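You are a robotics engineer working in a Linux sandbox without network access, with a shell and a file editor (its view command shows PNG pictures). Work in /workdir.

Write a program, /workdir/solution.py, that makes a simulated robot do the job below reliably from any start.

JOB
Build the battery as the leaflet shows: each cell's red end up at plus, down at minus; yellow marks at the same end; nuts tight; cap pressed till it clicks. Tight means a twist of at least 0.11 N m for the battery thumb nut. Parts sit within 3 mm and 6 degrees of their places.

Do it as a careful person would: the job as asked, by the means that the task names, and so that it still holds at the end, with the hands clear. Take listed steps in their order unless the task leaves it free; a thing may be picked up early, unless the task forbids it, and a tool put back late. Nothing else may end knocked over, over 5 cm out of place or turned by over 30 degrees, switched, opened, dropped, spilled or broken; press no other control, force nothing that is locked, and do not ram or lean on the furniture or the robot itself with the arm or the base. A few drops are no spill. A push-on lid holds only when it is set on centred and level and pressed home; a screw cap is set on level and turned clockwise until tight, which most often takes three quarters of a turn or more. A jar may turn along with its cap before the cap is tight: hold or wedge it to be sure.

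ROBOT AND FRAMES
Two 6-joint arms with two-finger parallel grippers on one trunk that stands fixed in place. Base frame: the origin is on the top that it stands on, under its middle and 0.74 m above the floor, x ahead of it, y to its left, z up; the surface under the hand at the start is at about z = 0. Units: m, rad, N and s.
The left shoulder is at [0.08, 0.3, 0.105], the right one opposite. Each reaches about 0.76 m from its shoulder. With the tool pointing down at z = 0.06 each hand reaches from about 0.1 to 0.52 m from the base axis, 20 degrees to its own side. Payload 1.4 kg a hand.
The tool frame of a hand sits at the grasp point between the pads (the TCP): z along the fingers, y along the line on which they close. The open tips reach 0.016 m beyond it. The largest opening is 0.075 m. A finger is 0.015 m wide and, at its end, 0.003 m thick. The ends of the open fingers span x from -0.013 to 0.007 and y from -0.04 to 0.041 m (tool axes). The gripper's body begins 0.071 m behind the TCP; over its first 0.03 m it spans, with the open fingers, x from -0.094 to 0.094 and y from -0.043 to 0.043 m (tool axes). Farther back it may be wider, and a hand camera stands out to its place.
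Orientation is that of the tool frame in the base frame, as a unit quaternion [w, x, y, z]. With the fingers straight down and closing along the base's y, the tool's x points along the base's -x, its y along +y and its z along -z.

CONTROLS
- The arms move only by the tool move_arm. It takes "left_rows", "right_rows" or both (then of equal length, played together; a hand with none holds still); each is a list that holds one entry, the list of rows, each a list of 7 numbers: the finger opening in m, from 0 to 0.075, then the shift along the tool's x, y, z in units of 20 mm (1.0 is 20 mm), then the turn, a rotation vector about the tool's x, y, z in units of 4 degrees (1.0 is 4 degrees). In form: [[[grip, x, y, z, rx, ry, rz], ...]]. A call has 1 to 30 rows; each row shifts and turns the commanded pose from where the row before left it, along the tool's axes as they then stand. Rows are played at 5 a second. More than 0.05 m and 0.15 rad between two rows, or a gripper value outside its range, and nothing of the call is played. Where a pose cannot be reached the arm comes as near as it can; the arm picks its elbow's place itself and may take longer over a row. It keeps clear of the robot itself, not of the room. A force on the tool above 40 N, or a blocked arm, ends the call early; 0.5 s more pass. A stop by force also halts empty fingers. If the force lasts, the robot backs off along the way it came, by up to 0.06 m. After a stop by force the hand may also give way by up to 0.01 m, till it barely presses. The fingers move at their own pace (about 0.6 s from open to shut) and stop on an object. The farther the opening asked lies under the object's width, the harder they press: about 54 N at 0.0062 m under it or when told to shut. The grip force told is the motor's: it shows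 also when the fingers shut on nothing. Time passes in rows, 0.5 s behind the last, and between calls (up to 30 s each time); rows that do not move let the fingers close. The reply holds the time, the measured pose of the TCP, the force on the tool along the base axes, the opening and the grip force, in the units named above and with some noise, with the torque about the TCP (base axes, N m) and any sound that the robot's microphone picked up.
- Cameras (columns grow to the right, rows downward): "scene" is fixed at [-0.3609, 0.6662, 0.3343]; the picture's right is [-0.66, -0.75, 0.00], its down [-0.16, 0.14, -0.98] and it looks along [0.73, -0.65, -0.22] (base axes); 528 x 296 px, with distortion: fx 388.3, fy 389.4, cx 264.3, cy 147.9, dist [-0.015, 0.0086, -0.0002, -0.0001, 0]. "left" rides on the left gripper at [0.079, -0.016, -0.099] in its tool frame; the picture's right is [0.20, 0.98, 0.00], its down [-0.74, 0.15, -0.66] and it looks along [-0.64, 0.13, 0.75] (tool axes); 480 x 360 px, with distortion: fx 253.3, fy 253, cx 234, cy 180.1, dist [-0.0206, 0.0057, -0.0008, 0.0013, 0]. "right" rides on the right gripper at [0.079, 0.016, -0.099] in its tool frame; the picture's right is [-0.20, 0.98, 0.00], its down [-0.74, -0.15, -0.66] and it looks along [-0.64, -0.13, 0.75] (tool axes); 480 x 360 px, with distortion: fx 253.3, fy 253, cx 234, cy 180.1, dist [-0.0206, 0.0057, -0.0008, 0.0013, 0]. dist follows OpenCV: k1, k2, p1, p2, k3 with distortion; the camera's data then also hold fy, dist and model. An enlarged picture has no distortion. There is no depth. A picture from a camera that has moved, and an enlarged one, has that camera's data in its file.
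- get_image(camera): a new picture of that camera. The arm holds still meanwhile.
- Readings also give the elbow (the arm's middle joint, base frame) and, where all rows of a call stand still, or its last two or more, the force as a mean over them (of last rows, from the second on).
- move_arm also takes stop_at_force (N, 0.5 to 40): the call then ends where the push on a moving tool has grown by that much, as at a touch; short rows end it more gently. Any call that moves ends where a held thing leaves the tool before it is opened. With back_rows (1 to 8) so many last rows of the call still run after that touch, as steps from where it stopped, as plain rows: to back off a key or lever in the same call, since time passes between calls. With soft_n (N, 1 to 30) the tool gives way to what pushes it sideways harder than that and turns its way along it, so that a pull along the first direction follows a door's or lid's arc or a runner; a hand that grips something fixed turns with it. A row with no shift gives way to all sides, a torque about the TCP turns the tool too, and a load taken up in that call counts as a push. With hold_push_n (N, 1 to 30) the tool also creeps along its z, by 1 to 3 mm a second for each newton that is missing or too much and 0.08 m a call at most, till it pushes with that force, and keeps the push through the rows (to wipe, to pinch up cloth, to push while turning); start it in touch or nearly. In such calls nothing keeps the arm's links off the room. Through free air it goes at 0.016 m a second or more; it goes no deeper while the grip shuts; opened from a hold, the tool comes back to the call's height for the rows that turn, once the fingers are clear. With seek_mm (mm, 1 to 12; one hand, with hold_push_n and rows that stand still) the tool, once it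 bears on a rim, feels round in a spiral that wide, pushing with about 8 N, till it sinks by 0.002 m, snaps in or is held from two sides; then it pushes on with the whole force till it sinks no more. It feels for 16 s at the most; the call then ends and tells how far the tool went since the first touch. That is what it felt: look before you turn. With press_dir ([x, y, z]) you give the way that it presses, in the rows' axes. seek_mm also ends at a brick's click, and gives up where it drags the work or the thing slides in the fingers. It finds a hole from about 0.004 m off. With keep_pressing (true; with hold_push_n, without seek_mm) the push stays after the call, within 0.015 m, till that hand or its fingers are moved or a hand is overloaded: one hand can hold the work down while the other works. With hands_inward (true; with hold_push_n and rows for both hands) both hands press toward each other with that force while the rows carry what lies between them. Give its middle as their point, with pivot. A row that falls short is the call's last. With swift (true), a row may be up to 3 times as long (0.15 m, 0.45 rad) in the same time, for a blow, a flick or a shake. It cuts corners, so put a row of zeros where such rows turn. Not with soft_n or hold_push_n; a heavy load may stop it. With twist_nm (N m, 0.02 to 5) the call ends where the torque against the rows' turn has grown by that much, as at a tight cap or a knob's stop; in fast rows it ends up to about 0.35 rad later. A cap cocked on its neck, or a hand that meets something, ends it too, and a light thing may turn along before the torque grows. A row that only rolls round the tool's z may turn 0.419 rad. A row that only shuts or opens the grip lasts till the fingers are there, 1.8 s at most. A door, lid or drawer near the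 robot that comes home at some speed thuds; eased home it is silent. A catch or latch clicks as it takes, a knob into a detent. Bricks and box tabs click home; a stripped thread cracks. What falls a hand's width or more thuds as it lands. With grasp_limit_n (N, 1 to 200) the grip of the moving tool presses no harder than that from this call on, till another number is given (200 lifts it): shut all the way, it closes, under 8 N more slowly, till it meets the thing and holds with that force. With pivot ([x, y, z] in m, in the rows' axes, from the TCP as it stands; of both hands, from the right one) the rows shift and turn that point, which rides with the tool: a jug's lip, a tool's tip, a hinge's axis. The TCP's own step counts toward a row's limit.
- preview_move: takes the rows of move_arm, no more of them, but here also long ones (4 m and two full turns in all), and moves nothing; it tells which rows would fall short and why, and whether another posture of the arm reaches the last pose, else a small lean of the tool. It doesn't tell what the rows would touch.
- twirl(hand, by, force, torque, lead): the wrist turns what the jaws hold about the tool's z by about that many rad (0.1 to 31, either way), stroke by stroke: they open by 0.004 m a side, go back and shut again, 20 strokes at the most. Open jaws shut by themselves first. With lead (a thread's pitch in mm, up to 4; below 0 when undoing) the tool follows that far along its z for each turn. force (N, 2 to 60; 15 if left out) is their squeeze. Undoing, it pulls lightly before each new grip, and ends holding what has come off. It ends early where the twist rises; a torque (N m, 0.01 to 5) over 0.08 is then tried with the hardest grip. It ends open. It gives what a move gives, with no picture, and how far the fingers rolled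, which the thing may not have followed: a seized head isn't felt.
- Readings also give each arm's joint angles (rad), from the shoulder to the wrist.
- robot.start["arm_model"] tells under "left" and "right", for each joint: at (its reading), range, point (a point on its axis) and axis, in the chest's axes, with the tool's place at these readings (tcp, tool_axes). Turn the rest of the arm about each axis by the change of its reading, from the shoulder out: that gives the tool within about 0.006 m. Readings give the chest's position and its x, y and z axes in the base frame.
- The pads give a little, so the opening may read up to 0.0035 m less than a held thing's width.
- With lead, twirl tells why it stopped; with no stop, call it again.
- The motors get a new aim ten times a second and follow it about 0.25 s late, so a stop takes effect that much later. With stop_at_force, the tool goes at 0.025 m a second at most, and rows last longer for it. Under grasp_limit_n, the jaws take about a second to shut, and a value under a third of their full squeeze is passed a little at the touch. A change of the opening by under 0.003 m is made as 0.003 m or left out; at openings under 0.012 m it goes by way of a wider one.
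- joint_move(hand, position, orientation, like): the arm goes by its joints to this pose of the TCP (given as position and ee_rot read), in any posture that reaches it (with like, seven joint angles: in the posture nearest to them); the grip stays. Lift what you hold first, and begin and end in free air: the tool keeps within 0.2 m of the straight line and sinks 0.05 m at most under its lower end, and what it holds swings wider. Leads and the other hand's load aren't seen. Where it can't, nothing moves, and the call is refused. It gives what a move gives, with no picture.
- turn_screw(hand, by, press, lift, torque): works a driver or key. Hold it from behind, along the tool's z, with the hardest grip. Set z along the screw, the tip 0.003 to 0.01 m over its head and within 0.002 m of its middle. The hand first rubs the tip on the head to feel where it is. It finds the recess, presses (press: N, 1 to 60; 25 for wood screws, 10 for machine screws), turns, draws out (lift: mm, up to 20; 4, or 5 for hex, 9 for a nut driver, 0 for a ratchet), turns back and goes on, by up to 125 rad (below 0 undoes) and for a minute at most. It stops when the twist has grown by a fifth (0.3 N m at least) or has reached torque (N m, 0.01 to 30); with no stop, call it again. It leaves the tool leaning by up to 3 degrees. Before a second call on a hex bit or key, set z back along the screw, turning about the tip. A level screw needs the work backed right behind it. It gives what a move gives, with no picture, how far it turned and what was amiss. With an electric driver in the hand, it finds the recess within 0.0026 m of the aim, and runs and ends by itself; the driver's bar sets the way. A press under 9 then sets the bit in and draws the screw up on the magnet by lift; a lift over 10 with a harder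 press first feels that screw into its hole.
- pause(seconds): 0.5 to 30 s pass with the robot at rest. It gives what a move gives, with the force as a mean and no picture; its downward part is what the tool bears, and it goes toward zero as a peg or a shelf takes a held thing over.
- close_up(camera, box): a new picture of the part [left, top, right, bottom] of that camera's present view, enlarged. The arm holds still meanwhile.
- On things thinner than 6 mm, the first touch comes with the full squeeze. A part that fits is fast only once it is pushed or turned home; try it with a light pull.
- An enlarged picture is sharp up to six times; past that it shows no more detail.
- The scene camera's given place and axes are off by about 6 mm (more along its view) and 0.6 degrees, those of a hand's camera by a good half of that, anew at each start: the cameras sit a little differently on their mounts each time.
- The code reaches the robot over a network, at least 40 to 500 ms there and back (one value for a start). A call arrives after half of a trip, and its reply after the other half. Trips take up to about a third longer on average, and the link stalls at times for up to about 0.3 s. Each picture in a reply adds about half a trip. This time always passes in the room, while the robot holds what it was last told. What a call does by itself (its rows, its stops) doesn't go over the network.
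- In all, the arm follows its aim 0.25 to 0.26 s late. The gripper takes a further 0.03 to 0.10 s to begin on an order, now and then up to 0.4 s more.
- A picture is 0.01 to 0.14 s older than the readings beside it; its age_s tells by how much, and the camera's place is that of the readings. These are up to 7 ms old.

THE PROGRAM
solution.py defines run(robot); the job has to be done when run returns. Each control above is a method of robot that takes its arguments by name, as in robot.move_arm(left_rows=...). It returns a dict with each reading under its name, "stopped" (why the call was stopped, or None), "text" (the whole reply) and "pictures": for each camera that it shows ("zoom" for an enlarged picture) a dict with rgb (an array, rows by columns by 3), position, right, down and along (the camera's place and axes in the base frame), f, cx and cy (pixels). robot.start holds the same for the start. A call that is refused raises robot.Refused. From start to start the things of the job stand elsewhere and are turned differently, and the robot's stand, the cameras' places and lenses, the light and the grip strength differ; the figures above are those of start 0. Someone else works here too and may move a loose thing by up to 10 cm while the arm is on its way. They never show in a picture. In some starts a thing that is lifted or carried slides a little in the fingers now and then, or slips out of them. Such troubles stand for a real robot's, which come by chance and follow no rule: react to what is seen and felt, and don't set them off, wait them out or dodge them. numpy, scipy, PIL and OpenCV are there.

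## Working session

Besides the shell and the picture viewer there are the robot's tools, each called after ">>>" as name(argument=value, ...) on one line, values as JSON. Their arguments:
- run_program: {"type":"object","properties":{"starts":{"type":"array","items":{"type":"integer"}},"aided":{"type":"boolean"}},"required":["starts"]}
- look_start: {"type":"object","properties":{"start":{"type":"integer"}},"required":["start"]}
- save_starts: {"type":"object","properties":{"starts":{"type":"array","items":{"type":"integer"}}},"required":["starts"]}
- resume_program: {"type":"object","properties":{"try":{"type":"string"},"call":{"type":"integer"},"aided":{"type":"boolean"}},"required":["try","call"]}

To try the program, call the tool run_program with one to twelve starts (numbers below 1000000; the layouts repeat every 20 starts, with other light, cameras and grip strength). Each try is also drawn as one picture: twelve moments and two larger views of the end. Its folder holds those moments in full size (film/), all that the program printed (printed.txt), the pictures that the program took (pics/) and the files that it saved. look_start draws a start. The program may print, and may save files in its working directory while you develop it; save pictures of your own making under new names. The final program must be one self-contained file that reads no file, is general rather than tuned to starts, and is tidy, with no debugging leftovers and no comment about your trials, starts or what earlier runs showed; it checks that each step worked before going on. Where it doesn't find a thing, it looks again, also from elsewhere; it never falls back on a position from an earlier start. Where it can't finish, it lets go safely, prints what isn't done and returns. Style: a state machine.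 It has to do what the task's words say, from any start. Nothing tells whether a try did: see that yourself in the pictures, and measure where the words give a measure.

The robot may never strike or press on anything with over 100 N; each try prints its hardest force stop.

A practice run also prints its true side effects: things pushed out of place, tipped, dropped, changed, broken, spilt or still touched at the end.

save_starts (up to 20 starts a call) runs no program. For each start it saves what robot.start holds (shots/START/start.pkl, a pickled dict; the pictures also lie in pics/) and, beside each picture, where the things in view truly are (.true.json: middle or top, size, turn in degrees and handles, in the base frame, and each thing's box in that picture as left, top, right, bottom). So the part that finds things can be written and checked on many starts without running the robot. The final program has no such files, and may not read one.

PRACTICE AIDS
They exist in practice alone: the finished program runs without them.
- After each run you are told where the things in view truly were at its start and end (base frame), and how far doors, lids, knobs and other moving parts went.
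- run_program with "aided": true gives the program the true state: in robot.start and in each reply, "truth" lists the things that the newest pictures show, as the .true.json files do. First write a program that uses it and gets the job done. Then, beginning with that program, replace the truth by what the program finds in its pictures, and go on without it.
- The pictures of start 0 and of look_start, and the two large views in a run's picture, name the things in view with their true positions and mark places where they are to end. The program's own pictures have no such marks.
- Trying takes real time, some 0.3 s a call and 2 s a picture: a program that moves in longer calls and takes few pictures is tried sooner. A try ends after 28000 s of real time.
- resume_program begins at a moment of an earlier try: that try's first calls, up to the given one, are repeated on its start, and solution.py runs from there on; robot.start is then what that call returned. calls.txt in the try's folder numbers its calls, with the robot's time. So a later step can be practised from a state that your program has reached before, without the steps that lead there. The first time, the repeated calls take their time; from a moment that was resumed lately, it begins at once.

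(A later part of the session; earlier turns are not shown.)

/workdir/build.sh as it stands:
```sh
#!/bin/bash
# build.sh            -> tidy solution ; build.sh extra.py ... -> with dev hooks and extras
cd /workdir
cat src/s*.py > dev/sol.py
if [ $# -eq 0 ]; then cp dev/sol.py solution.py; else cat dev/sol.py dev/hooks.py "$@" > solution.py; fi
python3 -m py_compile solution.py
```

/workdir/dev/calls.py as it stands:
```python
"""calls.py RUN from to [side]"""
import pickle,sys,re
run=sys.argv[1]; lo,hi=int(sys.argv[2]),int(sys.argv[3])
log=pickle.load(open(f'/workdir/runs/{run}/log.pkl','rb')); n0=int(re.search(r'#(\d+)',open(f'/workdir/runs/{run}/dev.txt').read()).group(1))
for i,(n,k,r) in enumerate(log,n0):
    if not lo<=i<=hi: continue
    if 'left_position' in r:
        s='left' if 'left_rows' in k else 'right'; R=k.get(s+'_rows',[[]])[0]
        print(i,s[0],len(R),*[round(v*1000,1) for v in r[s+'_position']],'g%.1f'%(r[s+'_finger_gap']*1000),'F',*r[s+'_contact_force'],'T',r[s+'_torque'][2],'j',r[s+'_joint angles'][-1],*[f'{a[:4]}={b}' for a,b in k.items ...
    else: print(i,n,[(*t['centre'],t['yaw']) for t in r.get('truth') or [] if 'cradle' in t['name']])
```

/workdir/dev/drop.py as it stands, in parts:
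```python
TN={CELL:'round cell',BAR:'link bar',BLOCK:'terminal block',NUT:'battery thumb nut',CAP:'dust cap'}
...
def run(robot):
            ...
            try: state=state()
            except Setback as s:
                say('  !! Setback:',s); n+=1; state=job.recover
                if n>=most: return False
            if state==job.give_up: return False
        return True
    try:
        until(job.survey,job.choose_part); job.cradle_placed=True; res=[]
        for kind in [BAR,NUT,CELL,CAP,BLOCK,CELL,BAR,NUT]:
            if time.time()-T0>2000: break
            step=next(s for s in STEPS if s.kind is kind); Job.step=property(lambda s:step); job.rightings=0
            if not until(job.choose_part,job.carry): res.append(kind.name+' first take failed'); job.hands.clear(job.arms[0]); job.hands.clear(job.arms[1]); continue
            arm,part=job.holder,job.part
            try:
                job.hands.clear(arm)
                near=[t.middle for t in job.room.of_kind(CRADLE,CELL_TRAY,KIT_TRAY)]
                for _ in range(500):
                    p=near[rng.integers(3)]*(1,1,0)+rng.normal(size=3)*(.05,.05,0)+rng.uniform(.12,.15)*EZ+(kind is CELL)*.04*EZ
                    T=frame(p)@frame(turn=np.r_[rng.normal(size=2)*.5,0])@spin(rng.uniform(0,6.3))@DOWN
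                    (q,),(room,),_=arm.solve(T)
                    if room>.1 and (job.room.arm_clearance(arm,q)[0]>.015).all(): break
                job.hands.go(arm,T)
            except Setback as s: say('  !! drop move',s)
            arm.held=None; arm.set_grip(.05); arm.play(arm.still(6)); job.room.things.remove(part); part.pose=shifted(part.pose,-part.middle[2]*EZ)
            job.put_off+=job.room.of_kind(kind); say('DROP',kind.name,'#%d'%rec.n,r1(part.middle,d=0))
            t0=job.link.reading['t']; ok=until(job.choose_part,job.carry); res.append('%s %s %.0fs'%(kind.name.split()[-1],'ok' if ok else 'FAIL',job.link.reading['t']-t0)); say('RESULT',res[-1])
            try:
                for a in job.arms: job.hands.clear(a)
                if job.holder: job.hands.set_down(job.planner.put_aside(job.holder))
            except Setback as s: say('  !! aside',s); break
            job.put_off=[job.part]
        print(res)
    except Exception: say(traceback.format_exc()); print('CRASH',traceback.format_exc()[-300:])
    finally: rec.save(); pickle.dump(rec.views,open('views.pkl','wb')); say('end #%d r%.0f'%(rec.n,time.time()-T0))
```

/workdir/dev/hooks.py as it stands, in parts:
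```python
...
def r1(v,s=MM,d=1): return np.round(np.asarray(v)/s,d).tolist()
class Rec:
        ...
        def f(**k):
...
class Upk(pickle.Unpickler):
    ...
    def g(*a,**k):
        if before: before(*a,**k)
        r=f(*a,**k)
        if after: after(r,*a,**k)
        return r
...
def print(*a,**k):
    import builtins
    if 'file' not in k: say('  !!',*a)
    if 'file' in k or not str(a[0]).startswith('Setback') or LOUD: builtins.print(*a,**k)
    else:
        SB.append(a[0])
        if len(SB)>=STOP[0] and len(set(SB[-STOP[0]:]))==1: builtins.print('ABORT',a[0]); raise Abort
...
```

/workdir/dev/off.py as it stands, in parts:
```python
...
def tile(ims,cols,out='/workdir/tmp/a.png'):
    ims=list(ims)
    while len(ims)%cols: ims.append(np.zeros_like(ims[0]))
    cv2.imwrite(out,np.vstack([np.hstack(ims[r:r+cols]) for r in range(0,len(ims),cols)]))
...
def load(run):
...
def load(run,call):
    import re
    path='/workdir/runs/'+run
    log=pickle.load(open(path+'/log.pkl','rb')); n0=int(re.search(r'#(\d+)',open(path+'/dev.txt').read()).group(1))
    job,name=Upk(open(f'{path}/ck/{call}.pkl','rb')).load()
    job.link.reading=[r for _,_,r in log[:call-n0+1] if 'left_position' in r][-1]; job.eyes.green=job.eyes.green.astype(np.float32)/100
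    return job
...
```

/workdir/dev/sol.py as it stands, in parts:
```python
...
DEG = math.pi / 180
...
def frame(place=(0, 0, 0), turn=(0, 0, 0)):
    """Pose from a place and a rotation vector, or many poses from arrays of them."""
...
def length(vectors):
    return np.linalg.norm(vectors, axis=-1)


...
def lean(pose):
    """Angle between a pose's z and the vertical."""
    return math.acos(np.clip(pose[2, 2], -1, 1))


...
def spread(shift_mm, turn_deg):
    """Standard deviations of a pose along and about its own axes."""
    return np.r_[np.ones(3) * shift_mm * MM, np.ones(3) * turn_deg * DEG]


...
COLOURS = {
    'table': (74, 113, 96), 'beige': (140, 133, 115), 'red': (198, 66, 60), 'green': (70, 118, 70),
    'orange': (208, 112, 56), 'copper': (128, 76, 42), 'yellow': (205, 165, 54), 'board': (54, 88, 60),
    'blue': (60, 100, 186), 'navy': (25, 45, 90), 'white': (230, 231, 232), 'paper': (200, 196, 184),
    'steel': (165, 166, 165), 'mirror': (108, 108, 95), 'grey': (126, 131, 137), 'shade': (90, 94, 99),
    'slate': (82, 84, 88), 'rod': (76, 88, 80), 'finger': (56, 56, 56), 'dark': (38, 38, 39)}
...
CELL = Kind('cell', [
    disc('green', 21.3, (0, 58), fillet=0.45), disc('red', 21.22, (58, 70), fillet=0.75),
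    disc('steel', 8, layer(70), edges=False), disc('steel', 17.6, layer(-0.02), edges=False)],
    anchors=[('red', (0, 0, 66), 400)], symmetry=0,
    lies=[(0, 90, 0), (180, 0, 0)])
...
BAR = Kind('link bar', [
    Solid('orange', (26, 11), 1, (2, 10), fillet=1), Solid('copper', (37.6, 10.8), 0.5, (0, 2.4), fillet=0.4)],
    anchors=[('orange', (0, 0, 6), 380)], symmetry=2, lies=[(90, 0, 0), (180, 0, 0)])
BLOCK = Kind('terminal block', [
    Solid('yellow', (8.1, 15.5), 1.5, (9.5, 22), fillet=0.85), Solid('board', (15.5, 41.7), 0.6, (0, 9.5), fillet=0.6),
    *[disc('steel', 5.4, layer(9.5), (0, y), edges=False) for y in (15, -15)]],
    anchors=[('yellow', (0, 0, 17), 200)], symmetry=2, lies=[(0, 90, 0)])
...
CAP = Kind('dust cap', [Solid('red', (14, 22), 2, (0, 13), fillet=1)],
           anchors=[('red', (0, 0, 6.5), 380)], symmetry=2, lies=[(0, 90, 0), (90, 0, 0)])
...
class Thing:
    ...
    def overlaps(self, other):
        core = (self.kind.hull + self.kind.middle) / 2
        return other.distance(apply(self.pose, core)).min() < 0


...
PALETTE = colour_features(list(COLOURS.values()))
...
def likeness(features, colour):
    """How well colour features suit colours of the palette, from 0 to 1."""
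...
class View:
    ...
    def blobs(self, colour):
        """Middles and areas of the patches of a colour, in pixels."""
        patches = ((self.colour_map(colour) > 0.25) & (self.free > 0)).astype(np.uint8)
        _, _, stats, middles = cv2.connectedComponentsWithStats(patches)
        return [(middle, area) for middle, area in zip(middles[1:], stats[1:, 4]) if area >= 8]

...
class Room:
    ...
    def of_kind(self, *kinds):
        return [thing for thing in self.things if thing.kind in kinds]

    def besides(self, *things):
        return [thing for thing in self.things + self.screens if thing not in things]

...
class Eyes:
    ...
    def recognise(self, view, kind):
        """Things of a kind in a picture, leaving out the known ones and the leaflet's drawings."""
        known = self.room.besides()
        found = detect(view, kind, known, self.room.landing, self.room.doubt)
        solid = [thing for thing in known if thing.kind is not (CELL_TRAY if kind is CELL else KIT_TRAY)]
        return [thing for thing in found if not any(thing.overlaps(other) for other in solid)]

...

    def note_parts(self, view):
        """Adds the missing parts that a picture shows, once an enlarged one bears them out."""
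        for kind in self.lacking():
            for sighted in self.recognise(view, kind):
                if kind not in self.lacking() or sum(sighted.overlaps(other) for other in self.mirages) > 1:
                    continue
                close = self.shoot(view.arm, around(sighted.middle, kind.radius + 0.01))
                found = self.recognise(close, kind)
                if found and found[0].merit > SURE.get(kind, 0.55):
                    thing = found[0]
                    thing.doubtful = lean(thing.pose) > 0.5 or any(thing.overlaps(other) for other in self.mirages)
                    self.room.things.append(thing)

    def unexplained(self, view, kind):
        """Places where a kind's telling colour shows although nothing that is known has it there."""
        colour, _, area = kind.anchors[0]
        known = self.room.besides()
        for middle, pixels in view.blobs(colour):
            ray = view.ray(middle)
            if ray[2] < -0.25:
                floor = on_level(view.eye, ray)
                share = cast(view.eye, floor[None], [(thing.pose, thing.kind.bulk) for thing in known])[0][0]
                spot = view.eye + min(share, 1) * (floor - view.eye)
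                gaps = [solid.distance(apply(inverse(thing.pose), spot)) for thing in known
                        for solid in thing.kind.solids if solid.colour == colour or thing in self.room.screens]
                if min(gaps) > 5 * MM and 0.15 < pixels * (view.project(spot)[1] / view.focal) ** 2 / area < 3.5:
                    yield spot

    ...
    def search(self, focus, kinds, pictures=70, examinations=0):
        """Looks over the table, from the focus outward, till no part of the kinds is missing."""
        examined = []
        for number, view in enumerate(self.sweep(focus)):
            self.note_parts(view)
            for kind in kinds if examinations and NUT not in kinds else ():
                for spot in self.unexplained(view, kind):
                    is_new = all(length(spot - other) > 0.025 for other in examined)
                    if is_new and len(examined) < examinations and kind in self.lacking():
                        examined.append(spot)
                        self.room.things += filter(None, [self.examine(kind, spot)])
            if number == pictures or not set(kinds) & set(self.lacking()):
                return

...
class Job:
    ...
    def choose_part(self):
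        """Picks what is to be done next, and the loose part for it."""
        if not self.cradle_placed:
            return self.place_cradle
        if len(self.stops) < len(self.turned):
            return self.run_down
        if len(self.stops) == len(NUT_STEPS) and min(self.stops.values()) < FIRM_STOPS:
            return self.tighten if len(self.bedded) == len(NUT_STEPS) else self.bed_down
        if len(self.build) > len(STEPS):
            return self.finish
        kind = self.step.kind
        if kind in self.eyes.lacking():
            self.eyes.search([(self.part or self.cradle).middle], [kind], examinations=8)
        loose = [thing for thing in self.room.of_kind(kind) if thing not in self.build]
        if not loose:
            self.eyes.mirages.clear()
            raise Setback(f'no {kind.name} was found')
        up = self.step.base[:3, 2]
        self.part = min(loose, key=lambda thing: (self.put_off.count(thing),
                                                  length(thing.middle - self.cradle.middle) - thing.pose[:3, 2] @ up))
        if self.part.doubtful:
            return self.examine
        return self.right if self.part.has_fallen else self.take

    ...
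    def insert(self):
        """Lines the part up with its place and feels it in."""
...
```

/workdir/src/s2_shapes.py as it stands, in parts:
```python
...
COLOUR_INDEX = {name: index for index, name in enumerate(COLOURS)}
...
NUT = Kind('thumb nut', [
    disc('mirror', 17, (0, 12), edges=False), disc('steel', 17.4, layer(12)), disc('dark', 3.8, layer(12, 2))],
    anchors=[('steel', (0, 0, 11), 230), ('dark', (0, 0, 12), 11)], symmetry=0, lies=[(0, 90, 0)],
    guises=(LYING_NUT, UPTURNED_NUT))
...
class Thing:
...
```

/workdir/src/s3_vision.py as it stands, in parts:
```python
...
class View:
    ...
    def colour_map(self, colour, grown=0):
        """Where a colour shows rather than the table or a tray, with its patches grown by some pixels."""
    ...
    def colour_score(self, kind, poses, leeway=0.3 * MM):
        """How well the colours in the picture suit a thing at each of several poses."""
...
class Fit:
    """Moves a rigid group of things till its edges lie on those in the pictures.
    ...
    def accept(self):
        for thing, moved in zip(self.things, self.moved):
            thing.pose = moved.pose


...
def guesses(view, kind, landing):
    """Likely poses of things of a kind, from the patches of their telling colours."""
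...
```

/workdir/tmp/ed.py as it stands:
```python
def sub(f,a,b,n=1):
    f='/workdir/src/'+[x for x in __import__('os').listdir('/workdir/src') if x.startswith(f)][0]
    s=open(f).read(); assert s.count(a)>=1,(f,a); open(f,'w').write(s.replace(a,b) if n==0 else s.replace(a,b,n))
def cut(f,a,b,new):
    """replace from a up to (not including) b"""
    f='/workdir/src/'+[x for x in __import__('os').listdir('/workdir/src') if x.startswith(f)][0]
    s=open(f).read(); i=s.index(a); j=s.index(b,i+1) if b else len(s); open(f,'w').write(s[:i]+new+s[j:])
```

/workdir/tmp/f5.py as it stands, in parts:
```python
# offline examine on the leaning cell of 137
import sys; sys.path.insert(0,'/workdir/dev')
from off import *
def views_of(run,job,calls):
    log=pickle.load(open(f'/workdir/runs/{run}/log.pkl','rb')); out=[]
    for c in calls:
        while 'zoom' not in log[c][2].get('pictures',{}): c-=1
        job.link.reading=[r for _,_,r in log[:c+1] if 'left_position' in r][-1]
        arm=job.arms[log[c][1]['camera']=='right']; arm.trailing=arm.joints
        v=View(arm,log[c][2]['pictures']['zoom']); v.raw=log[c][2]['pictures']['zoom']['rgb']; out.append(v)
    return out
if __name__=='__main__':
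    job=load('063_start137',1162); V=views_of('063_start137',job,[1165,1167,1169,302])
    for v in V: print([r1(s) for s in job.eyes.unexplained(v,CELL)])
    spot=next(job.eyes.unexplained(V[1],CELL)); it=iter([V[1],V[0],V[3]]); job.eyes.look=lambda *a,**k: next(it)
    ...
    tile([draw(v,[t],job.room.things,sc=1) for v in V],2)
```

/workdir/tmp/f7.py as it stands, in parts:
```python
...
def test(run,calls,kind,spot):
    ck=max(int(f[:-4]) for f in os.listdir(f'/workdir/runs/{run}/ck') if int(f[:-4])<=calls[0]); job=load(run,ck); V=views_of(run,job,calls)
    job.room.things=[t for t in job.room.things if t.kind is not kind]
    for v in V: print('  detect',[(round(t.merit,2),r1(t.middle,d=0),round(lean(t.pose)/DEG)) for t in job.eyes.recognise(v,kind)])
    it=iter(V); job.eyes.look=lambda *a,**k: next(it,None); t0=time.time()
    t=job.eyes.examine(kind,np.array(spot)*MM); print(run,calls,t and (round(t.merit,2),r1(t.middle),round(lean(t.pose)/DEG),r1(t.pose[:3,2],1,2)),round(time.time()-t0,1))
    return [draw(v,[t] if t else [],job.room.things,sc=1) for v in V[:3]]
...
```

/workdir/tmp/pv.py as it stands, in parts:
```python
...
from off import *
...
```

View /workdir/tmp/a.png

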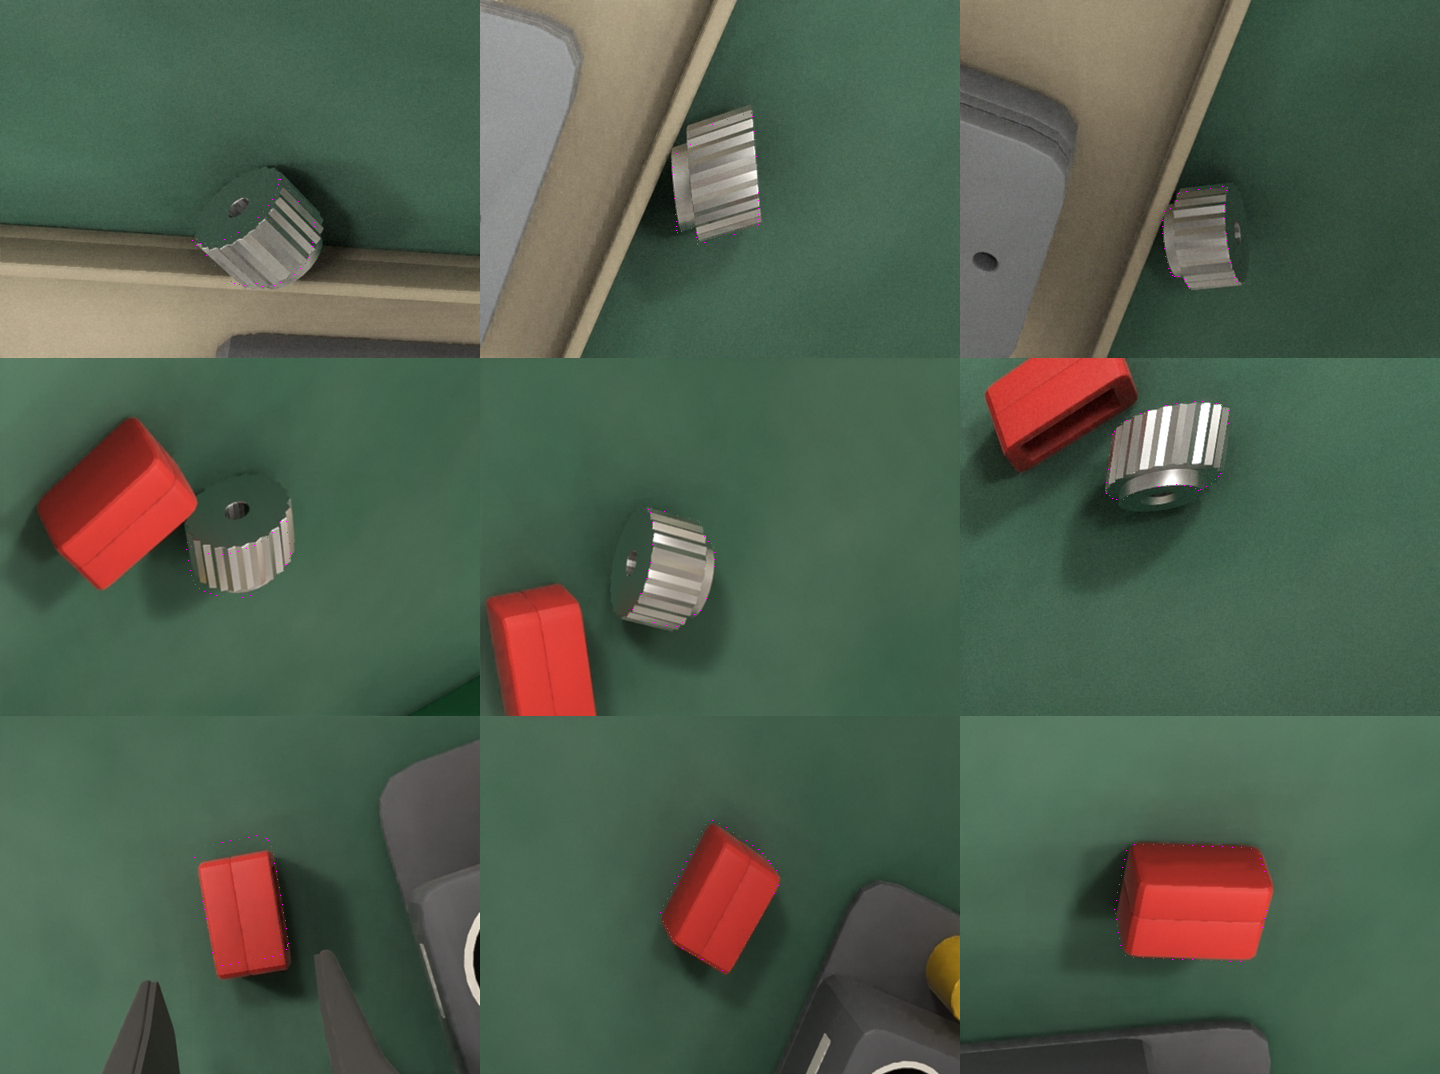

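```bash
cd /workdir && cat > tmp/f8.py <<'E'
import sys; sys.path.insert(0,'/workdir/tmp')
from f5 import *
import os
run=sys.argv[1]; calls=list(map(int,sys.argv[2:])); ims=[]
for c in calls:
    ck=max(int(f[:-4]) for f in os.listdir(f'/workdir/runs/{run}/ck') if int(f[:-4])<=c); job=load(run,ck); v,=views_of(run,job,[c]); kind=NUT
    job.room.things=[t for t in job.room.things if t.kind is not kind]; others=job.room.besides(); out=[]
    for score,pose in sorted(guesses(v,kind,job.room.landing),key=lambda g:-g[0])[:4]:
        t=Thing(kind,pose); f=Fit([t],[v],others,frame(t.middle),spread((6,6,.5),(.7,.7,8))); f.accept()
        out.append((round(float(score),2),r1(t.middle,d=0),round(lean(pose)/DEG),round(float(f.support),2),f.count,round(float(v.colour_score(kind,t.pose[None])[0]),2)))
    print(c,*out,sep='\n   ')
    ims.append(np.repeat((np.minimum(v.colour_map(COLOUR_INDEX['steel'])*2,1)*255).astype(np.uint8)[...,None],3,2)//2+v.raw[...,::-1]//2)
tile(ims,3)
E
python3 tmp/f8.py 065_start9 345 349 988 990 993 339
```

```text
345
   (0.89, [236.0, -51.0, 8.0], 90, 0.29, 52, 0.89)
   (0.5, [238.0, -53.0, 6.0], 0, 0.13, 61, 0.48)
   (0.33, [236.0, -47.0, 6.0], 0, 0.23, 61, 0.43)
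349
   (0.96, [235.0, -48.0, 8.0], 90, 0.38, 47, 0.94)
   (0.8, [218.0, -85.0, 25.0], 0, 0.2, 54, 0.78)
   (0.77, [236.0, -85.0, 25.0], 0, 0.43, 46, 0.77)
   (0.62, [236.0, -52.0, 6.0], 0, 0.2, 61, 0.63)
988
   (0.81, [216.0, 105.0, 8.0], 90, 0.43, 58, 0.69)
   (0.44, [218.0, 107.0, 6.0], 0, 0.38, 61, 0.41)
   (0.24, [211.0, 100.0, 6.0], 0, 0.37, 60, 0.24)
990
   (0.91, [218.0, 104.0, 8.0], 90, 0.36, 50, 0.82)
   (0.49, [218.0, 104.0, 6.0], 0, 0.34, 61, 0.41)
993
   (0.9, [217.0, 105.0, 8.0], 90, 0.77, 52, 0.89)
   (0.55, [217.0, 105.0, 6.0], 0, 0.26, 61, 0.47)
339
   (0.97, [252.0, -76.0, 25.0], 0, 0.36, 61, 0.98)
```

```bash
cd /workdir && cat > tmp/e5.py <<'E'
from ed import *
sub('s5','''            for kind in kinds if examinations and NUT not in kinds else ():
''','''            for kind in kinds if examinations else ():
''')
sub('s5','''        known = self.room.besides()
        for middle, pixels in view.blobs(colour):''','''        known, similar = self.room.besides(), likeness(PALETTE, colour) > 0.3
        for middle, pixels in view.blobs(colour):''')
sub('s5','''if solid.colour == colour or thing in self.room.screens]''','''if similar[solid.colour] or thing in self.room.screens]''')
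sub('s5','''    def note_parts(self, view):
''','''    def note_parts(self, view, doubtful=False):
''')
sub('s5','''                    thing.doubtful = lean(thing.pose) > 0.5 or any(thing.overlaps(other) for other in self.mirages)
''','''                    thing.doubtful = doubtful or lean(thing.pose) > 0.5 or any(map(thing.overlaps, self.mirages))
''')
sub('s5','''            self.note_parts(view)
            for kind in kinds''','''            self.note_parts(view, examinations > 0)
            for kind in kinds''')
sub('s8','examinations=8','examinations=12')
E
cd tmp && python3 e5.py && cd .. && python3 - <<'E'
import re
s=open('/workdir/dev/drop.py').read()
s=s.replace("[BAR,NUT,CELL,CAP,BLOCK,CELL,BAR,NUT]","[NUT,CAP,BLOCK,BAR,NUT,CAP,NUT,CAP]").replace('>2000','>900')
s=s.replace("job.put_off+=job.room.of_kind(kind);","job.put_off+=job.room.of_kind(kind); HID=job.room.of_kind(kind);")
s=s.replace("res.append('%s %s %.0fs'%(kind.name.split()[-1],'ok' if ok else 'FAIL',job.link.reading['t']-t0));",
"T=[x for x in rec.truth or [] if x['name']==TN[kind]]; x=min(T,key=lambda x:length(np.array(x['centre'])-job.part.middle),default={}); res.append('%s %s %.0fs tilt %s/%.0f'%(kind.name.split()[-1],'other' if job.part in HID else 'ok' if ok else 'FAIL',job.link.reading['t']-t0,x.get('tilt'),lean(job.part.pose)/DEG));")
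open('/workdir/dev/drop.py','w').write(s)
E
./build.sh dev/drop.py; python3 -c "
import sys; sys.path.insert(0,'dev')
from sol import *
for c in ('steel','red','orange','yellow','blue'): print(c,[n for n,v in zip(COLOURS,likeness(PALETTE,COLOUR_INDEX[c])) if v>.3])"
```

```text
steel ['white', 'paper', 'steel', 'grey', 'shade', 'slate']
red ['red']
orange ['orange', 'copper']
yellow ['yellow']
blue ['blue', 'navy']
```

>>> run_program(starts=[2,3,7,11], aided=true)

```text
start 2: the program ran to its end; ended at 1265 s after 745 calls; force stops 0; side effects: none; picture: runs/066_start2/film.png
truly, at the start (base frame, m): cell cradle middle [0.284, 0.196, 0.048], turned 99.0 degrees; round cell middle [0.233, 0.413, 0.039], turned -27.0 degrees; round cell middle [0.332, 0.453, 0.039], turned -90.0 degrees; round cell middle [0.207, 0.36, 0.035], turned 134.0 degrees; round cell middle [0.332, 0.395, 0.039], turned -90.0 degrees; round cell middle [0.272, 0.338, 0.039], turned -90.0 degrees; round cell middle [0.332, 0.338, 0.039], turned -90.0 degrees; link bar middle [0.131, -0.076, 0.005], turned 81.0 degrees; top holder middle [0.264, -0.036, 0.011], turned -84.0 degrees; terminal block middle [0.324, -0.128, 0.015], turned -84.0 degrees; battery cover middle [0.353, -0.026, 0.009], turned -84.0 degrees; battery thumb nut middle [0.382, -0.122, 0.01], turned -84.0 degrees; battery thumb nut middle [0.387, -0.169, 0.01], turned -84.0 degrees; dust cap middle [0.268, -0.129, 0.011], turned -13.0 degrees; battery kit tray middle [0.301, -0.082, 0.005], turned -84.0 degrees; cell tray middle [0.294, 0.395, 0.01], turned -90.0 degrees
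truly, at the end (base frame, m): 
['nut ok 35s tilt 177/3', 'cap ok 138s tilt None/1', 'block ok 23s tilt None/42', 'bar ok 40s tilt None/1', 'nut ok 294s tilt 0/1', 'cap FAIL 58s tilt 180/179', 'nut ok 53s tilt 180/2', 'dust cap first take failed']

start 3: the program ran to its end; ended at 1146 s after 542 calls; force stops 0; side effects: none; picture: runs/066_start3/film.png
truly, at the start (base frame, m): cell cradle middle [0.303, 0.11, 0.048], turned -113.0 degrees; round cell middle [0.272, 0.403, 0.039], turned -90.0 degrees; round cell middle [0.332, 0.403, 0.039], turned -90.0 degrees; round cell middle [0.246, 0.343, 0.039], turned -111.0 degrees; round cell middle [0.298, 0.335, 0.039], turned 65.0 degrees; round cell middle [0.272, 0.288, 0.039], turned -90.0 degrees; round cell middle [0.332, 0.288, 0.039], turned -90.0 degrees; link bar middle [0.142, -0.207, 0.005], turned -82.0 degrees; link bar middle [0.287, -0.227, 0.009], turned -128.0 degrees; top holder middle [0.263, -0.07, 0.011], turned -91.0 degrees; terminal block middle [0.362, -0.193, 0.015], turned -123.0 degrees; battery cover middle [0.353, -0.072, 0.009], turned -91.0 degrees; battery thumb nut middle [0.413, -0.171, 0.006], turned -76.0 degrees; battery thumb nut middle [0.206, -0.088, 0.01], turned 120.0 degrees; dust cap middle [0.342, -0.237, 0.011], turned 118.0 degrees; cell tray middle [0.294, 0.345, 0.01], turned -90.0 degrees
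truly, at the end (base frame, m): cell cradle middle [0.303, 0.11, 0.048], turned -113.0 degrees; round cell middle [0.272, 0.403, 0.039], turned -90.0 degrees; round cell middle [0.332, 0.403, 0.039], turned -90.0 degrees; round cell middle [0.246, 0.343, 0.039], turned -111.0 degrees; round cell middle [0.298, 0.335, 0.039], turned 65.0 degrees; round cell middle [0.272, 0.288, 0.039], turned -90.0 degrees; round cell middle [0.332, 0.288, 0.039], turned -90.0 degrees; link bar middle [0.142, -0.207, 0.005], turned -82.0 degrees; link bar middle [0.168, 0.107, 0.005], turned 108.0 degrees; top holder middle [0.263, -0.07, 0.011], turned -91.0 degrees; battery cover middle [0.353, -0.072, 0.009], turned -91.0 degrees; battery thumb nut middle [0.373, 0.054, 0.006], turned 30.0 degrees; battery thumb nut middle [0.215, 0.059, 0.006], turned -144.0 degrees; dust cap middle [0.242, 0.143, 0.007], turned -158.0 degrees; battery kit tray middle [0.294, -0.121, 0.005], turned -91.0 degrees; cell tray middle [0.294, 0.345, 0.01], turned -90.0 degrees
['nut ok 38s tilt 29/30', 'cap FAIL 90s tilt 180/179', 'block ok 116s tilt 0/2', 'bar ok 43s tilt 0/1', 'nut ok 41s tilt 2/0', 'dust cap first take failed', 'nut ok 41s tilt 0/1', 'dust cap first take failed']

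start 7: the program ran to its end; ended at 1555 s after 898 calls; force stops 0; side effects: none; picture: runs/066_start7/film.png
truly, at the start (base frame, m): cell cradle middle [0.294, 0.104, 0.048], turned 150.0 degrees; round cell middle [0.3, 0.407, 0.039], turned -92.0 degrees; round cell middle [0.36, 0.405, 0.039], turned -92.0 degrees; round cell middle [0.298, 0.349, 0.039], turned -92.0 degrees; round cell middle [0.358, 0.348, 0.039], turned -92.0 degrees; round cell middle [0.316, 0.275, 0.039], turned 166.0 degrees; round cell middle [0.356, 0.29, 0.039], turned -92.0 degrees; top holder middle [0.256, -0.086, 0.011], turned -84.0 degrees; terminal block middle [0.316, -0.178, 0.015], turned -84.0 degrees; battery cover middle [0.345, -0.077, 0.009], turned -84.0 degrees; battery thumb nut middle [0.37, -0.265, 0.006], turned 72.0 degrees; dust cap middle [0.42, -0.203, 0.007], turned -166.0 degrees; cell tray middle [0.32, 0.349, 0.01], turned -92.0 degrees; battery leaflet middle [0.554, 0.191, 0.133], turned -88.0 degrees; battery kit tray middle [0.293, -0.133, 0.005], turned -84.0 degrees
truly, at the end (base frame, m): cell cradle middle [0.294, 0.104, 0.048], turned 150.0 degrees; round cell middle [0.3, 0.407, 0.039], turned -92.0 degrees; round cell middle [0.36, 0.405, 0.039], turned -92.0 degrees; round cell middle [0.298, 0.349, 0.039], turned -92.0 degrees; round cell middle [0.358, 0.348, 0.039], turned -92.0 degrees; round cell middle [0.316, 0.275, 0.039], turned 166.0 degrees; round cell middle [0.356, 0.29, 0.039], turned -92.0 degrees; link bar middle [0.193, 0.044, 0.005], turned 109.0 degrees; top holder middle [0.268, -0.081, 0.011], turned -89.0 degrees; terminal block middle [0.409, 0.137, 0.011], turned -58.0 degrees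; battery cover middle [0.356, -0.08, 0.009], turned -89.0 degrees; battery thumb nut middle [0.392, -0.151, 0.013], turned 0.0 degrees; battery thumb nut middle [0.117, 0.072, 0.006], turned 143.0 degrees; dust cap middle [0.3, 0.479, 0.007], turned -121.0 degrees; battery kit tray middle [0.301, -0.131, 0.005], turned -88.0 degrees; cell tray middle [0.32, 0.349, 0.01], turned -92.0 degrees
['nut ok 64s tilt 1/3', 'cap ok 49s tilt 0/2', 'block ok 31s tilt 2/2', 'bar ok 86s tilt 0/1', 'nut FAIL 467s tilt 90/91', 'cap FAIL 116s tilt 180/174', 'nut ok 115s tilt 0/0']

start 11: the program ran to its end; ended at 1384 s after 752 calls; force stops 1, the hardest at 40 N; side effects: pack holder is still touched; pack nut is still touched; picture: runs/066_start11/film.png
truly, at the start (base frame, m): cell cradle middle [0.271, 0.119, 0.048], turned 78.0 degrees; round cell middle [0.266, 0.418, 0.039], turned -87.0 degrees; round cell middle [0.326, 0.421, 0.039], turned -87.0 degrees; round cell middle [0.247, 0.325, 0.039], turned 51.0 degrees; round cell middle [0.329, 0.364, 0.039], turned -87.0 degrees; round cell middle [0.242, 0.283, 0.039], turned 31.0 degrees; round cell middle [0.353, 0.284, 0.039], turned -170.0 degrees; link bar middle [0.22, -0.316, 0.005], turned 123.0 degrees; top holder middle [0.272, -0.08, 0.011], turned -90.0 degrees; battery cover middle [0.362, -0.08, 0.009], turned -90.0 degrees; battery thumb nut middle [0.371, -0.167, 0.01], turned 1.0 degrees; battery thumb nut middle [0.38, -0.226, 0.01], turned -90.0 degrees; dust cap middle [0.426, -0.235, 0.007], turned -5.0 degrees; cell tray middle [0.291, 0.362, 0.01], turned -87.0 degrees; battery kit tray middle [0.304, -0.13, 0.005], turned -90.0 degrees; battery leaflet middle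 [0.565, 0.124, 0.133], turned -93.0 degrees
truly, at the end (base frame, m): cell cradle middle [0.271, 0.119, 0.048], turned 78.0 degrees; round cell middle [0.266, 0.418, 0.039], turned -87.0 degrees; round cell middle [0.326, 0.421, 0.039], turned -87.0 degrees; round cell middle [0.247, 0.325, 0.039], turned 51.0 degrees; round cell middle [0.329, 0.364, 0.039], turned -87.0 degrees; round cell middle [0.242, 0.283, 0.039], turned 31.0 degrees; round cell middle [0.353, 0.284, 0.039], turned -170.0 degrees; link bar middle [0.22, -0.316, 0.005], turned 123.0 degrees; link bar middle [0.13, -0.091, 0.005], turned -176.0 degrees; top holder middle [0.31, -0.129, 0.011], turned -91.0 degrees; terminal block middle [0.133, 0.036, 0.011], turned -34.0 degrees; battery cover middle [0.382, -0.097, 0.009], turned -90.0 degrees; battery thumb nut middle [0.431, -0.412, 0.006], turned 128.0 degrees; battery thumb nut middle [0.411, 0.029, 0.07], turned -99.0 degrees; dust cap middle [0.346, -0.117, 0.011], turned 0.0 degrees; battery leaflet middle [0.565, 0.124, 0.133], turned -93.0 degrees
['nut ok 43s tilt 180/1', 'cap ok 194s tilt 1/1', 'block ok 86s tilt 1/2', 'bar ok 96s tilt 0/1', 'nut ok 190s tilt 1/1', 'cap FAIL 89s tilt 180/177', 'nut ok 34s tilt 1/1']
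```

```bash
cd /workdir; for s in 2 11; do echo == $s; grep -v -E "refit|hold |^(take|carry|recover|choose_part|right|examine)|sink|thud" runs/066_start$s/dev.txt | cut -c1-130 | grep -v stock | awk '/truth/{printf " |%s %s %s %s %s\n",$2,$3,$4,$5,$6; next}/examined/{printf "%s",$0; next}1'; done
```

```text
== 2
survey #0 t0 r0 
calibrate #16 t32 r21 
   plan thumb nut r15(40,-10) r15(20,14) l0(20,14) l0(27,26)
DROP thumb nut #137 [252.0, -6.0, 0.0]
   #145 examined [328.0, -44.0, 10.0] thumb nut 0.69 at [329.0, -44.0, 9.0] lean 3 |[319.0, -59.0, 10.0] tilt 180
   plan thumb nut r28(33,-4) r30(20,14) l0(20,14) l0(27,26)
RESULT nut ok 35s tilt 177/3
   plan dust cap r15(28,-12) r15(20,14) l0(20,14) l0(28,23)
DROP dust cap #194 [270.0, -140.0, 0.0]
   #204 examined [283.0, -133.0, 10.0] dust cap 0.95 at [283.0, -134.0, 11.0] lean 10   plan dust cap l10(28,-14) l0(28,23)
  !! Setback: the fingers missed the dust cap
   #224 examined [282.0, -134.0, 12.0] dust cap 0.98 at [285.0, -141.0, 8.0] lean 88   way dust cap r13/22(28,-14) r47/22(15,5)
   #263 examined [149.0, 57.0, 9.0] dust cap 1.00 at [152.0, 47.0, 7.0] lean 3   plan dust cap l3(15,5) l0(28,23)
RESULT cap ok 138s tilt None/1
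   plan terminal block l1(34,-11) l0(28,23)
DROP terminal block #314 [202.0, -57.0, 0.0]
   #321 examined [144.0, -41.0, 0.0] terminal block 0.78 at [146.0, -44.0, 11.0] lean 37   plan terminal block l37(14,-5) l0(28,23)
RESULT block ok 23s tilt None/42
   plan link bar l0(14,-7) l0(27,19)
DROP link bar #368 [254.0, 202.0, 0.0]
   #379 examined [163.0, 163.0, 5.0] link bar 0.91 at [165.0, 164.0, 6.0] lean 1   plan link bar l1(17,16) l0(27,19)
RESULT bar ok 40s tilt None/1
   plan thumb nut l0(16,-14) l0(27,26)
  !! Setback: the thumb nut is no longer where it was
   #418 examined [167.0, -147.0, 4.0] thumb nut 0.51 at [168.0, -146.0, 4.0] lean 179   plan thumb nut r0(40,-15) r0(10,10) l0(10,10) l0(27,26)
DROP thumb nut #436 [236.0, -81.0, 0.0]
   #443 examined [170.0, -143.0, 10.0] thumb nut 0.47 at [167.0, -148.0, 6.0] lean 1   plan thumb nut l1(17,-15) l0(27,26)
  !! Setback: the thumb nut is no longer where it was
  !! Setback: the left arm was kept from its goal
  !! Setback: the left arm was kept from its goal
   #462 examined [221.0, -107.0, 4.0] None   #466 examined [170.0, -143.0, 10.0] thumb nut 0.54 at [168.0, -147.0, 4.0] lean 175   way thumb nut r25/17(17,-15) r50/17(36,-36)
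   #503 examined [369.0, -354.0, 9.0] thumb nut 0.78 at [357.0, -357.0, 11.0] lean 91 |[332.0, -371.0, 9.0] tilt 90
   way thumb nut r1/17(35,-36) r1/17(16,-7) r1/17(16,-7) r1/17(35,-26) r46/17(35,-26) r30/17(32,-25)
   #537 examined [167.0, -73.0, 9.0] thumb nut 0.77 at [164.0, -68.0, 11.0] lean 91 |[153.0, -75.0, 9.0] tilt 90
   way thumb nut r31/17(16,-6) r45/17(14,-4)
   #572 examined [134.0, -36.0, 8.0] thumb nut 0.57 at [139.0, -39.0, 6.0] lean 1 |[129.0, -45.0, 6.0] tilt 0
   plan thumb nut l1(14,-4) l0(27,26)
RESULT nut ok 294s tilt 0/1
   plan dust cap l0(14,2) l0(28,23)
DROP dust cap #619 [430.0, 266.0, 0.0]
   #630 examined [424.0, 196.0, 6.0] dust cap 0.97 at [424.0, 197.0, 6.0] lean 179 |[424.0, 177.0, 7.0] tilt 180
  !! Setback: no way was found to right the dust cap
   #636 examined [424.0, 197.0, 6.0] dust cap 0.98 at [424.0, 197.0, 7.0] lean 179 |[424.0, 177.0, 7.0] tilt 180
  !! Setback: no way was found to right the dust cap
   #643 examined [424.0, 197.0, 7.0] dust cap 0.98 at [424.0, 197.0, 7.0] lean 178 |[424.0, 177.0, 7.0] tilt 180
  !! Setback: no way was found to right the dust cap
   #649 examined [424.0, 197.0, 7.0] dust cap 0.97 at [424.0, 196.0, 6.0] lean 179 |[424.0, 177.0, 7.0] tilt 180
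  !! Setback: no way was found to right the dust cap
RESULT cap FAIL 58s tilt 180/179
   plan thumb nut l0(13,-5) l0(27,26)
DROP thumb nut #666 [379.0, -18.0, -0.0]
   #674 examined [387.0, -52.0, 19.0] None |[379.0, -70.0, 20.0] tilt 180
  !! Setback: the thumb nut is not where it seemed to be
   #681 examined [337.0, -37.0, 4.0] None |[379.0, -70.0, 20.0] tilt 180
   #687 examined [393.0, -40.0, 15.0] thumb nut 0.47 at [389.0, -54.0, 17.0] lean 1 |[379.0, -70.0, 20.0] tilt 180
   plan thumb nut l1(39,-5) l0(27,26)
RESULT nut ok 53s tilt 180/2
   #724 examined [424.0, 196.0, 6.0] dust cap 0.97 at [424.0, 196.0, 7.0] lean 178  !! Setback: no way was found to right the dust cap
   #731 examined [424.0, 196.0, 7.0] dust cap 0.97 at [424.0, 196.0, 5.0] lean 180  !! Setback: no way was found to right the dust cap
   #738 examined [424.0, 196.0, 5.0] dust cap 0.97 at [424.0, 196.0, 6.0] lean 178  !! Setback: no way was found to right the dust cap
   #745 examined [424.0, 196.0, 6.0] dust cap 0.97 at [424.0, 197.0, 4.0] lean 177  !! Setback: no way was found to right the dust cap
  !! ['nut ok 35s tilt 177/3', 'cap ok 138s tilt None/1', 'block ok 23s tilt None/42', 'bar ok 40s tilt None/1', 'nut ok 294s tilt
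end #745 r712
== 11
survey #0 t0 r0 
calibrate #16 t31 r22 
   plan thumb nut r0(38,-16) r0(18,10) l0(18,10) l0(28,17)
DROP thumb nut #143 [321.0, -143.0, -0.0]
   #151 examined [317.0, -115.0, 11.0] thumb nut 0.76 at [318.0, -115.0, 9.0] lean 2 |[313.0, -119.0, 10.0] tilt 180
   plan thumb nut r2(32,-11) r0(18,10) l0(18,10) l0(28,17)
RESULT nut ok 43s tilt 180/1
   plan dust cap r15(44,-23) r15(18,10) l0(18,10) l0(28,15)
DROP dust cap #199 [339.0, -144.0, -0.0]
   #211 examined [319.0, -140.0, 10.0] dust cap 0.93 at [317.0, -140.0, 12.0] lean 92 |[313.0, -145.0, 11.0] tilt 90
   way dust cap r28/22(32,-15) r28/22(16,7) l3/22(16,7) l3/22(37,18) r47/22(37,18) r28/22(30,-36)
   #246 examined [152.0, 72.0, 8.0] dust cap 0.98 at [150.0, 71.0, 8.0] lean 91 |[147.0, 69.0, 7.0] tilt 90
   way dust cap l46/22(15,7) l29/22(42,23)
   #284 examined [421.0, 228.0, 8.0] dust cap 1.00 at [421.0, 226.0, 7.0] lean 2 |[420.0, 220.0, 7.0] tilt 0
   plan dust cap l2(42,23) l0(28,15)
RESULT cap ok 194s tilt 1/1
   plan terminal block r15(33,-17) r15(18,8) l0(18,8) l0(28,15)
  !! Setback: the terminal block is no longer where it was
   plan terminal block r14(32,-20) r15(18,8) l0(18,8) l0(28,15)
  !! Setback: the fingers missed the terminal block
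   #341 examined [314.0, -200.0, 16.0] terminal block 0.84 at [313.0, -201.0, 18.0] lean 0 |[308.0, -205.0, 15.0] tilt 0
   plan terminal block r15(31,-20) r15(18,8) l0(18,8) l0(28,15)
DROP terminal block #358 [216.0, -93.0, -0.0]
   #364 examined [245.0, -16.0, 4.0] terminal block 0.88 at [248.0, -31.0, 28.0] lean 117 |[245.0, -34.0, 25.0] tilt 113
   way terminal block l57/42(26,-4) l18/42(17,5)
   #398 examined [172.0, 46.0, 13.0] terminal block 0.72 at [161.0, 49.0, 11.0] lean 1 |[158.0, 46.0, 11.0] tilt 0
   plan terminal block l1(16,5) l0(28,15)
RESULT block ok 86s tilt 1/2
   plan link bar r15(27,-19) r15(12,14) l0(12,14) l0(26,11)
DROP link bar #446 [353.0, -135.0, 0.0]
   #454 examined [394.0, -176.0, 10.0] link bar 0.87 at [393.0, -177.0, 11.0] lean 91 |[388.0, -181.0, 10.0] tilt 90
   way link bar l46/26(39,-18) l29/26(14,-8)
   #488 examined [141.0, -78.0, 6.0] link bar 0.82 at [141.0, -76.0, 5.0] lean 3 |[138.0, -80.0, 5.0] tilt 0
   plan link bar l3(14,-8) l0(26,11)
RESULT bar ok 96s tilt 0/1
   plan thumb nut l0(15,-2) l0(28,17)
DROP thumb nut #537 [319.0, -151.0, 0.0]
   #545 examined [349.0, -118.0, 14.0] None |[380.0, -226.0, 10.0] tilt 0
   #551 examined [212.0, -152.0, 4.0] None |[218.0, -67.0, 10.0] tilt 180
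   #561 examined [223.0, -66.0, 9.0] thumb nut 0.69 at [222.0, -64.0, 8.0] lean 179 |[218.0, -67.0, 10.0] tilt 180
   way thumb nut r44/17(22,-6) r30/17(35,-33)
   #592 examined [347.0, -328.0, 10.0] thumb nut 0.82 at [349.0, -332.0, 13.0] lean 93 |[343.0, -335.0, 9.0] tilt 90
   way thumb nut r48/17(35,-34) r34/17(36,-34)
   #622 examined [360.0, -340.0, 8.0] thumb nut 0.73 at [359.0, -345.0, 8.0] lean 2 |[353.0, -347.0, 6.0] tilt 0
   plan thumb nut r16(36,-35) r15(19,12) l0(19,12) l0(28,17)
RESULT nut ok 190s tilt 1/1
   plan dust cap l0(41,24) l0(28,15)
DROP dust cap #670 [312.0, -78.0, 0.0]
   #680 examined [328.0, -91.0, 10.0] dust cap 0.91 at [329.0, -91.0, 13.0] lean 179 |[324.0, -95.0, 11.0] tilt 180
  !! Setback: no way was found to right the dust cap
   #688 examined [329.0, -91.0, 13.0] dust cap 0.95 at [329.0, -91.0, 12.0] lean 178 |[324.0, -95.0, 11.0] tilt 180
  !! Setback: no way was found to right the dust cap
   #698 examined [329.0, -91.0, 12.0] dust cap 0.90 at [328.0, -90.0, 11.0] lean 175 |[324.0, -95.0, 11.0] tilt 180
  !! Setback: no way was found to right the dust cap
   #707 examined [328.0, -90.0, 11.0] dust cap 0.90 at [328.0, -90.0, 13.0] lean 177 |[324.0, -95.0, 11.0] tilt 180
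  !! Setback: no way was found to right the dust cap
RESULT cap FAIL 89s tilt 180/177
   plan thumb nut r15(39,-22) r15(20,12) l0(20,12) l0(28,17)
DROP thumb nut #724 [322.0, 182.0, -0.0]
   #732 examined [340.0, 177.0, 0.0] thumb nut 0.59 at [332.0, 181.0, 7.0] lean 1 |[330.0, 176.0, 6.0] tilt 0
   plan thumb nut l1(33,18) l0(28,17)
RESULT nut ok 34s tilt 1/1
   #752 move_arm {} {'stopped': 'stopped in row 6 (left hand): the force on the tool passed its limit at 40 N (the readings are fr
  !! aside the left arm was stopped in row 6 (left hand): the force on the tool passed its limit at 40 N (the readings are from af
  !! ['nut ok 43s tilt 180/1', 'cap ok 194s tilt 1/1', 'block ok 86s tilt 1/2', 'bar ok 96s tilt 0/1', 'nut ok 190s tilt 1/1', 'ca
end #752 r743
```

```bash
cd /workdir && python3 dev/calls.py 066_start11 742 752 | cut -c1-120; tail -12 runs/066_start11/dev.txt | cut -c1-250; python3 tmp/pv.py 066_start11 147 149 151 557 559 561; cp tmp/a.png tmp/b.png; python3 tmp/pv.py 066_start2 141 143 145 670 672 674
```

```text
742 l 2 328.4 174.7 18.2 g16.2 F 0.7 -1.2 1.1 T -0.04 j 0.894 
743 l 5 327.8 175.6 44.1 g16.2 F 0.6 -0.3 -1.6 T 0.0 j 0.892 
744 l 3 328.0 175.6 44.0 g16.2 F -0.1 0.2 -1.4 T 0.04 j 0.892 
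745 close_up [(0.271, 0.119, 0.048, 78.0)]
746 l 3 328.1 175.6 44.1 g16.2 F -0.1 0.2 -0.6 T -0.01 j 0.892 
747 l 15 326.7 174.9 133.3 g16.2 F -0.8 0.4 -2.6 T 0.01 j 0.894 
748 l 8 373.8 72.9 51.9 g16.2 F -0.8 1.1 -0.4 T -0.06 j 1.576 
749 l 3 373.8 72.8 51.9 g16.2 F -1.3 1.6 -0.6 T -0.07 j 1.576 
750 close_up [(0.271, 0.119, 0.048, 78.0)]
751 l 17 375.3 51.2 70.2 g16.2 F -5.0 4.6 29.4 T -1.28 j 1.356 
752 l 6 398.6 21.9 76.3 g16.2 F 0.1 -0.9 1.4 T -0.01 j 1.447 stopped in row 6 (left hand): the force on the tool passed 
      truth [330.0, 176.0, 6.0] tilt 0
   stock cradle(274,124,48)0.72 tray(310,-125,5)0.00 tray(292,367,10)0.00 cell(355,289,39)0.92 cell(249,329,39)0.71 cell(329,369,39)0.62 holder(277,-76,12)0.85 cell(266,423,39)0.85 cell(326,426,39)0.84 cell(244,287,39)0.88 cover(367,-75,9)0.81 bar(22
take #732 t1348 r726 
   plan thumb nut l1(33,18) l0(28,17)
   #735 refit nut 0.89 n61 [-0.4, -1.2, -0.1] [-0.4, 0.4, 0.1] 
   #745 hold nut 0.68 n44 [-0.8, 1.3, -0.3] [0.1, 0.2, -0.0] 
RESULT nut ok 34s tilt 1/1
   #750 hold nut 0.68 n37 [2.5, -1.2, 1.0] [-0.9, -1.4, 2.2] slid
   #752 move_arm {} {'stopped': 'stopped in row 6 (left hand): the force on the tool passed its limit at 40 N (the readings are from after the stop); the commanded pose is now the measured one', 'stops so far': '1, the hardest at 40 N', 'stopped in r
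  !! aside the left arm was stopped in row 6 (left hand): the force on the tool passed its limit at 40 N (the readings are from after the stop); the commanded pose is now the measured one
  !! ['nut ok 43s tilt 180/1', 'cap ok 194s tilt 1/1', 'block ok 86s tilt 1/2', 'bar ok 96s tilt 0/1', 'nut ok 190s tilt 1/1', 'cap FAIL 89s tilt 180/177', 'nut ok 34s tilt 1/1']
end #752 r743
```

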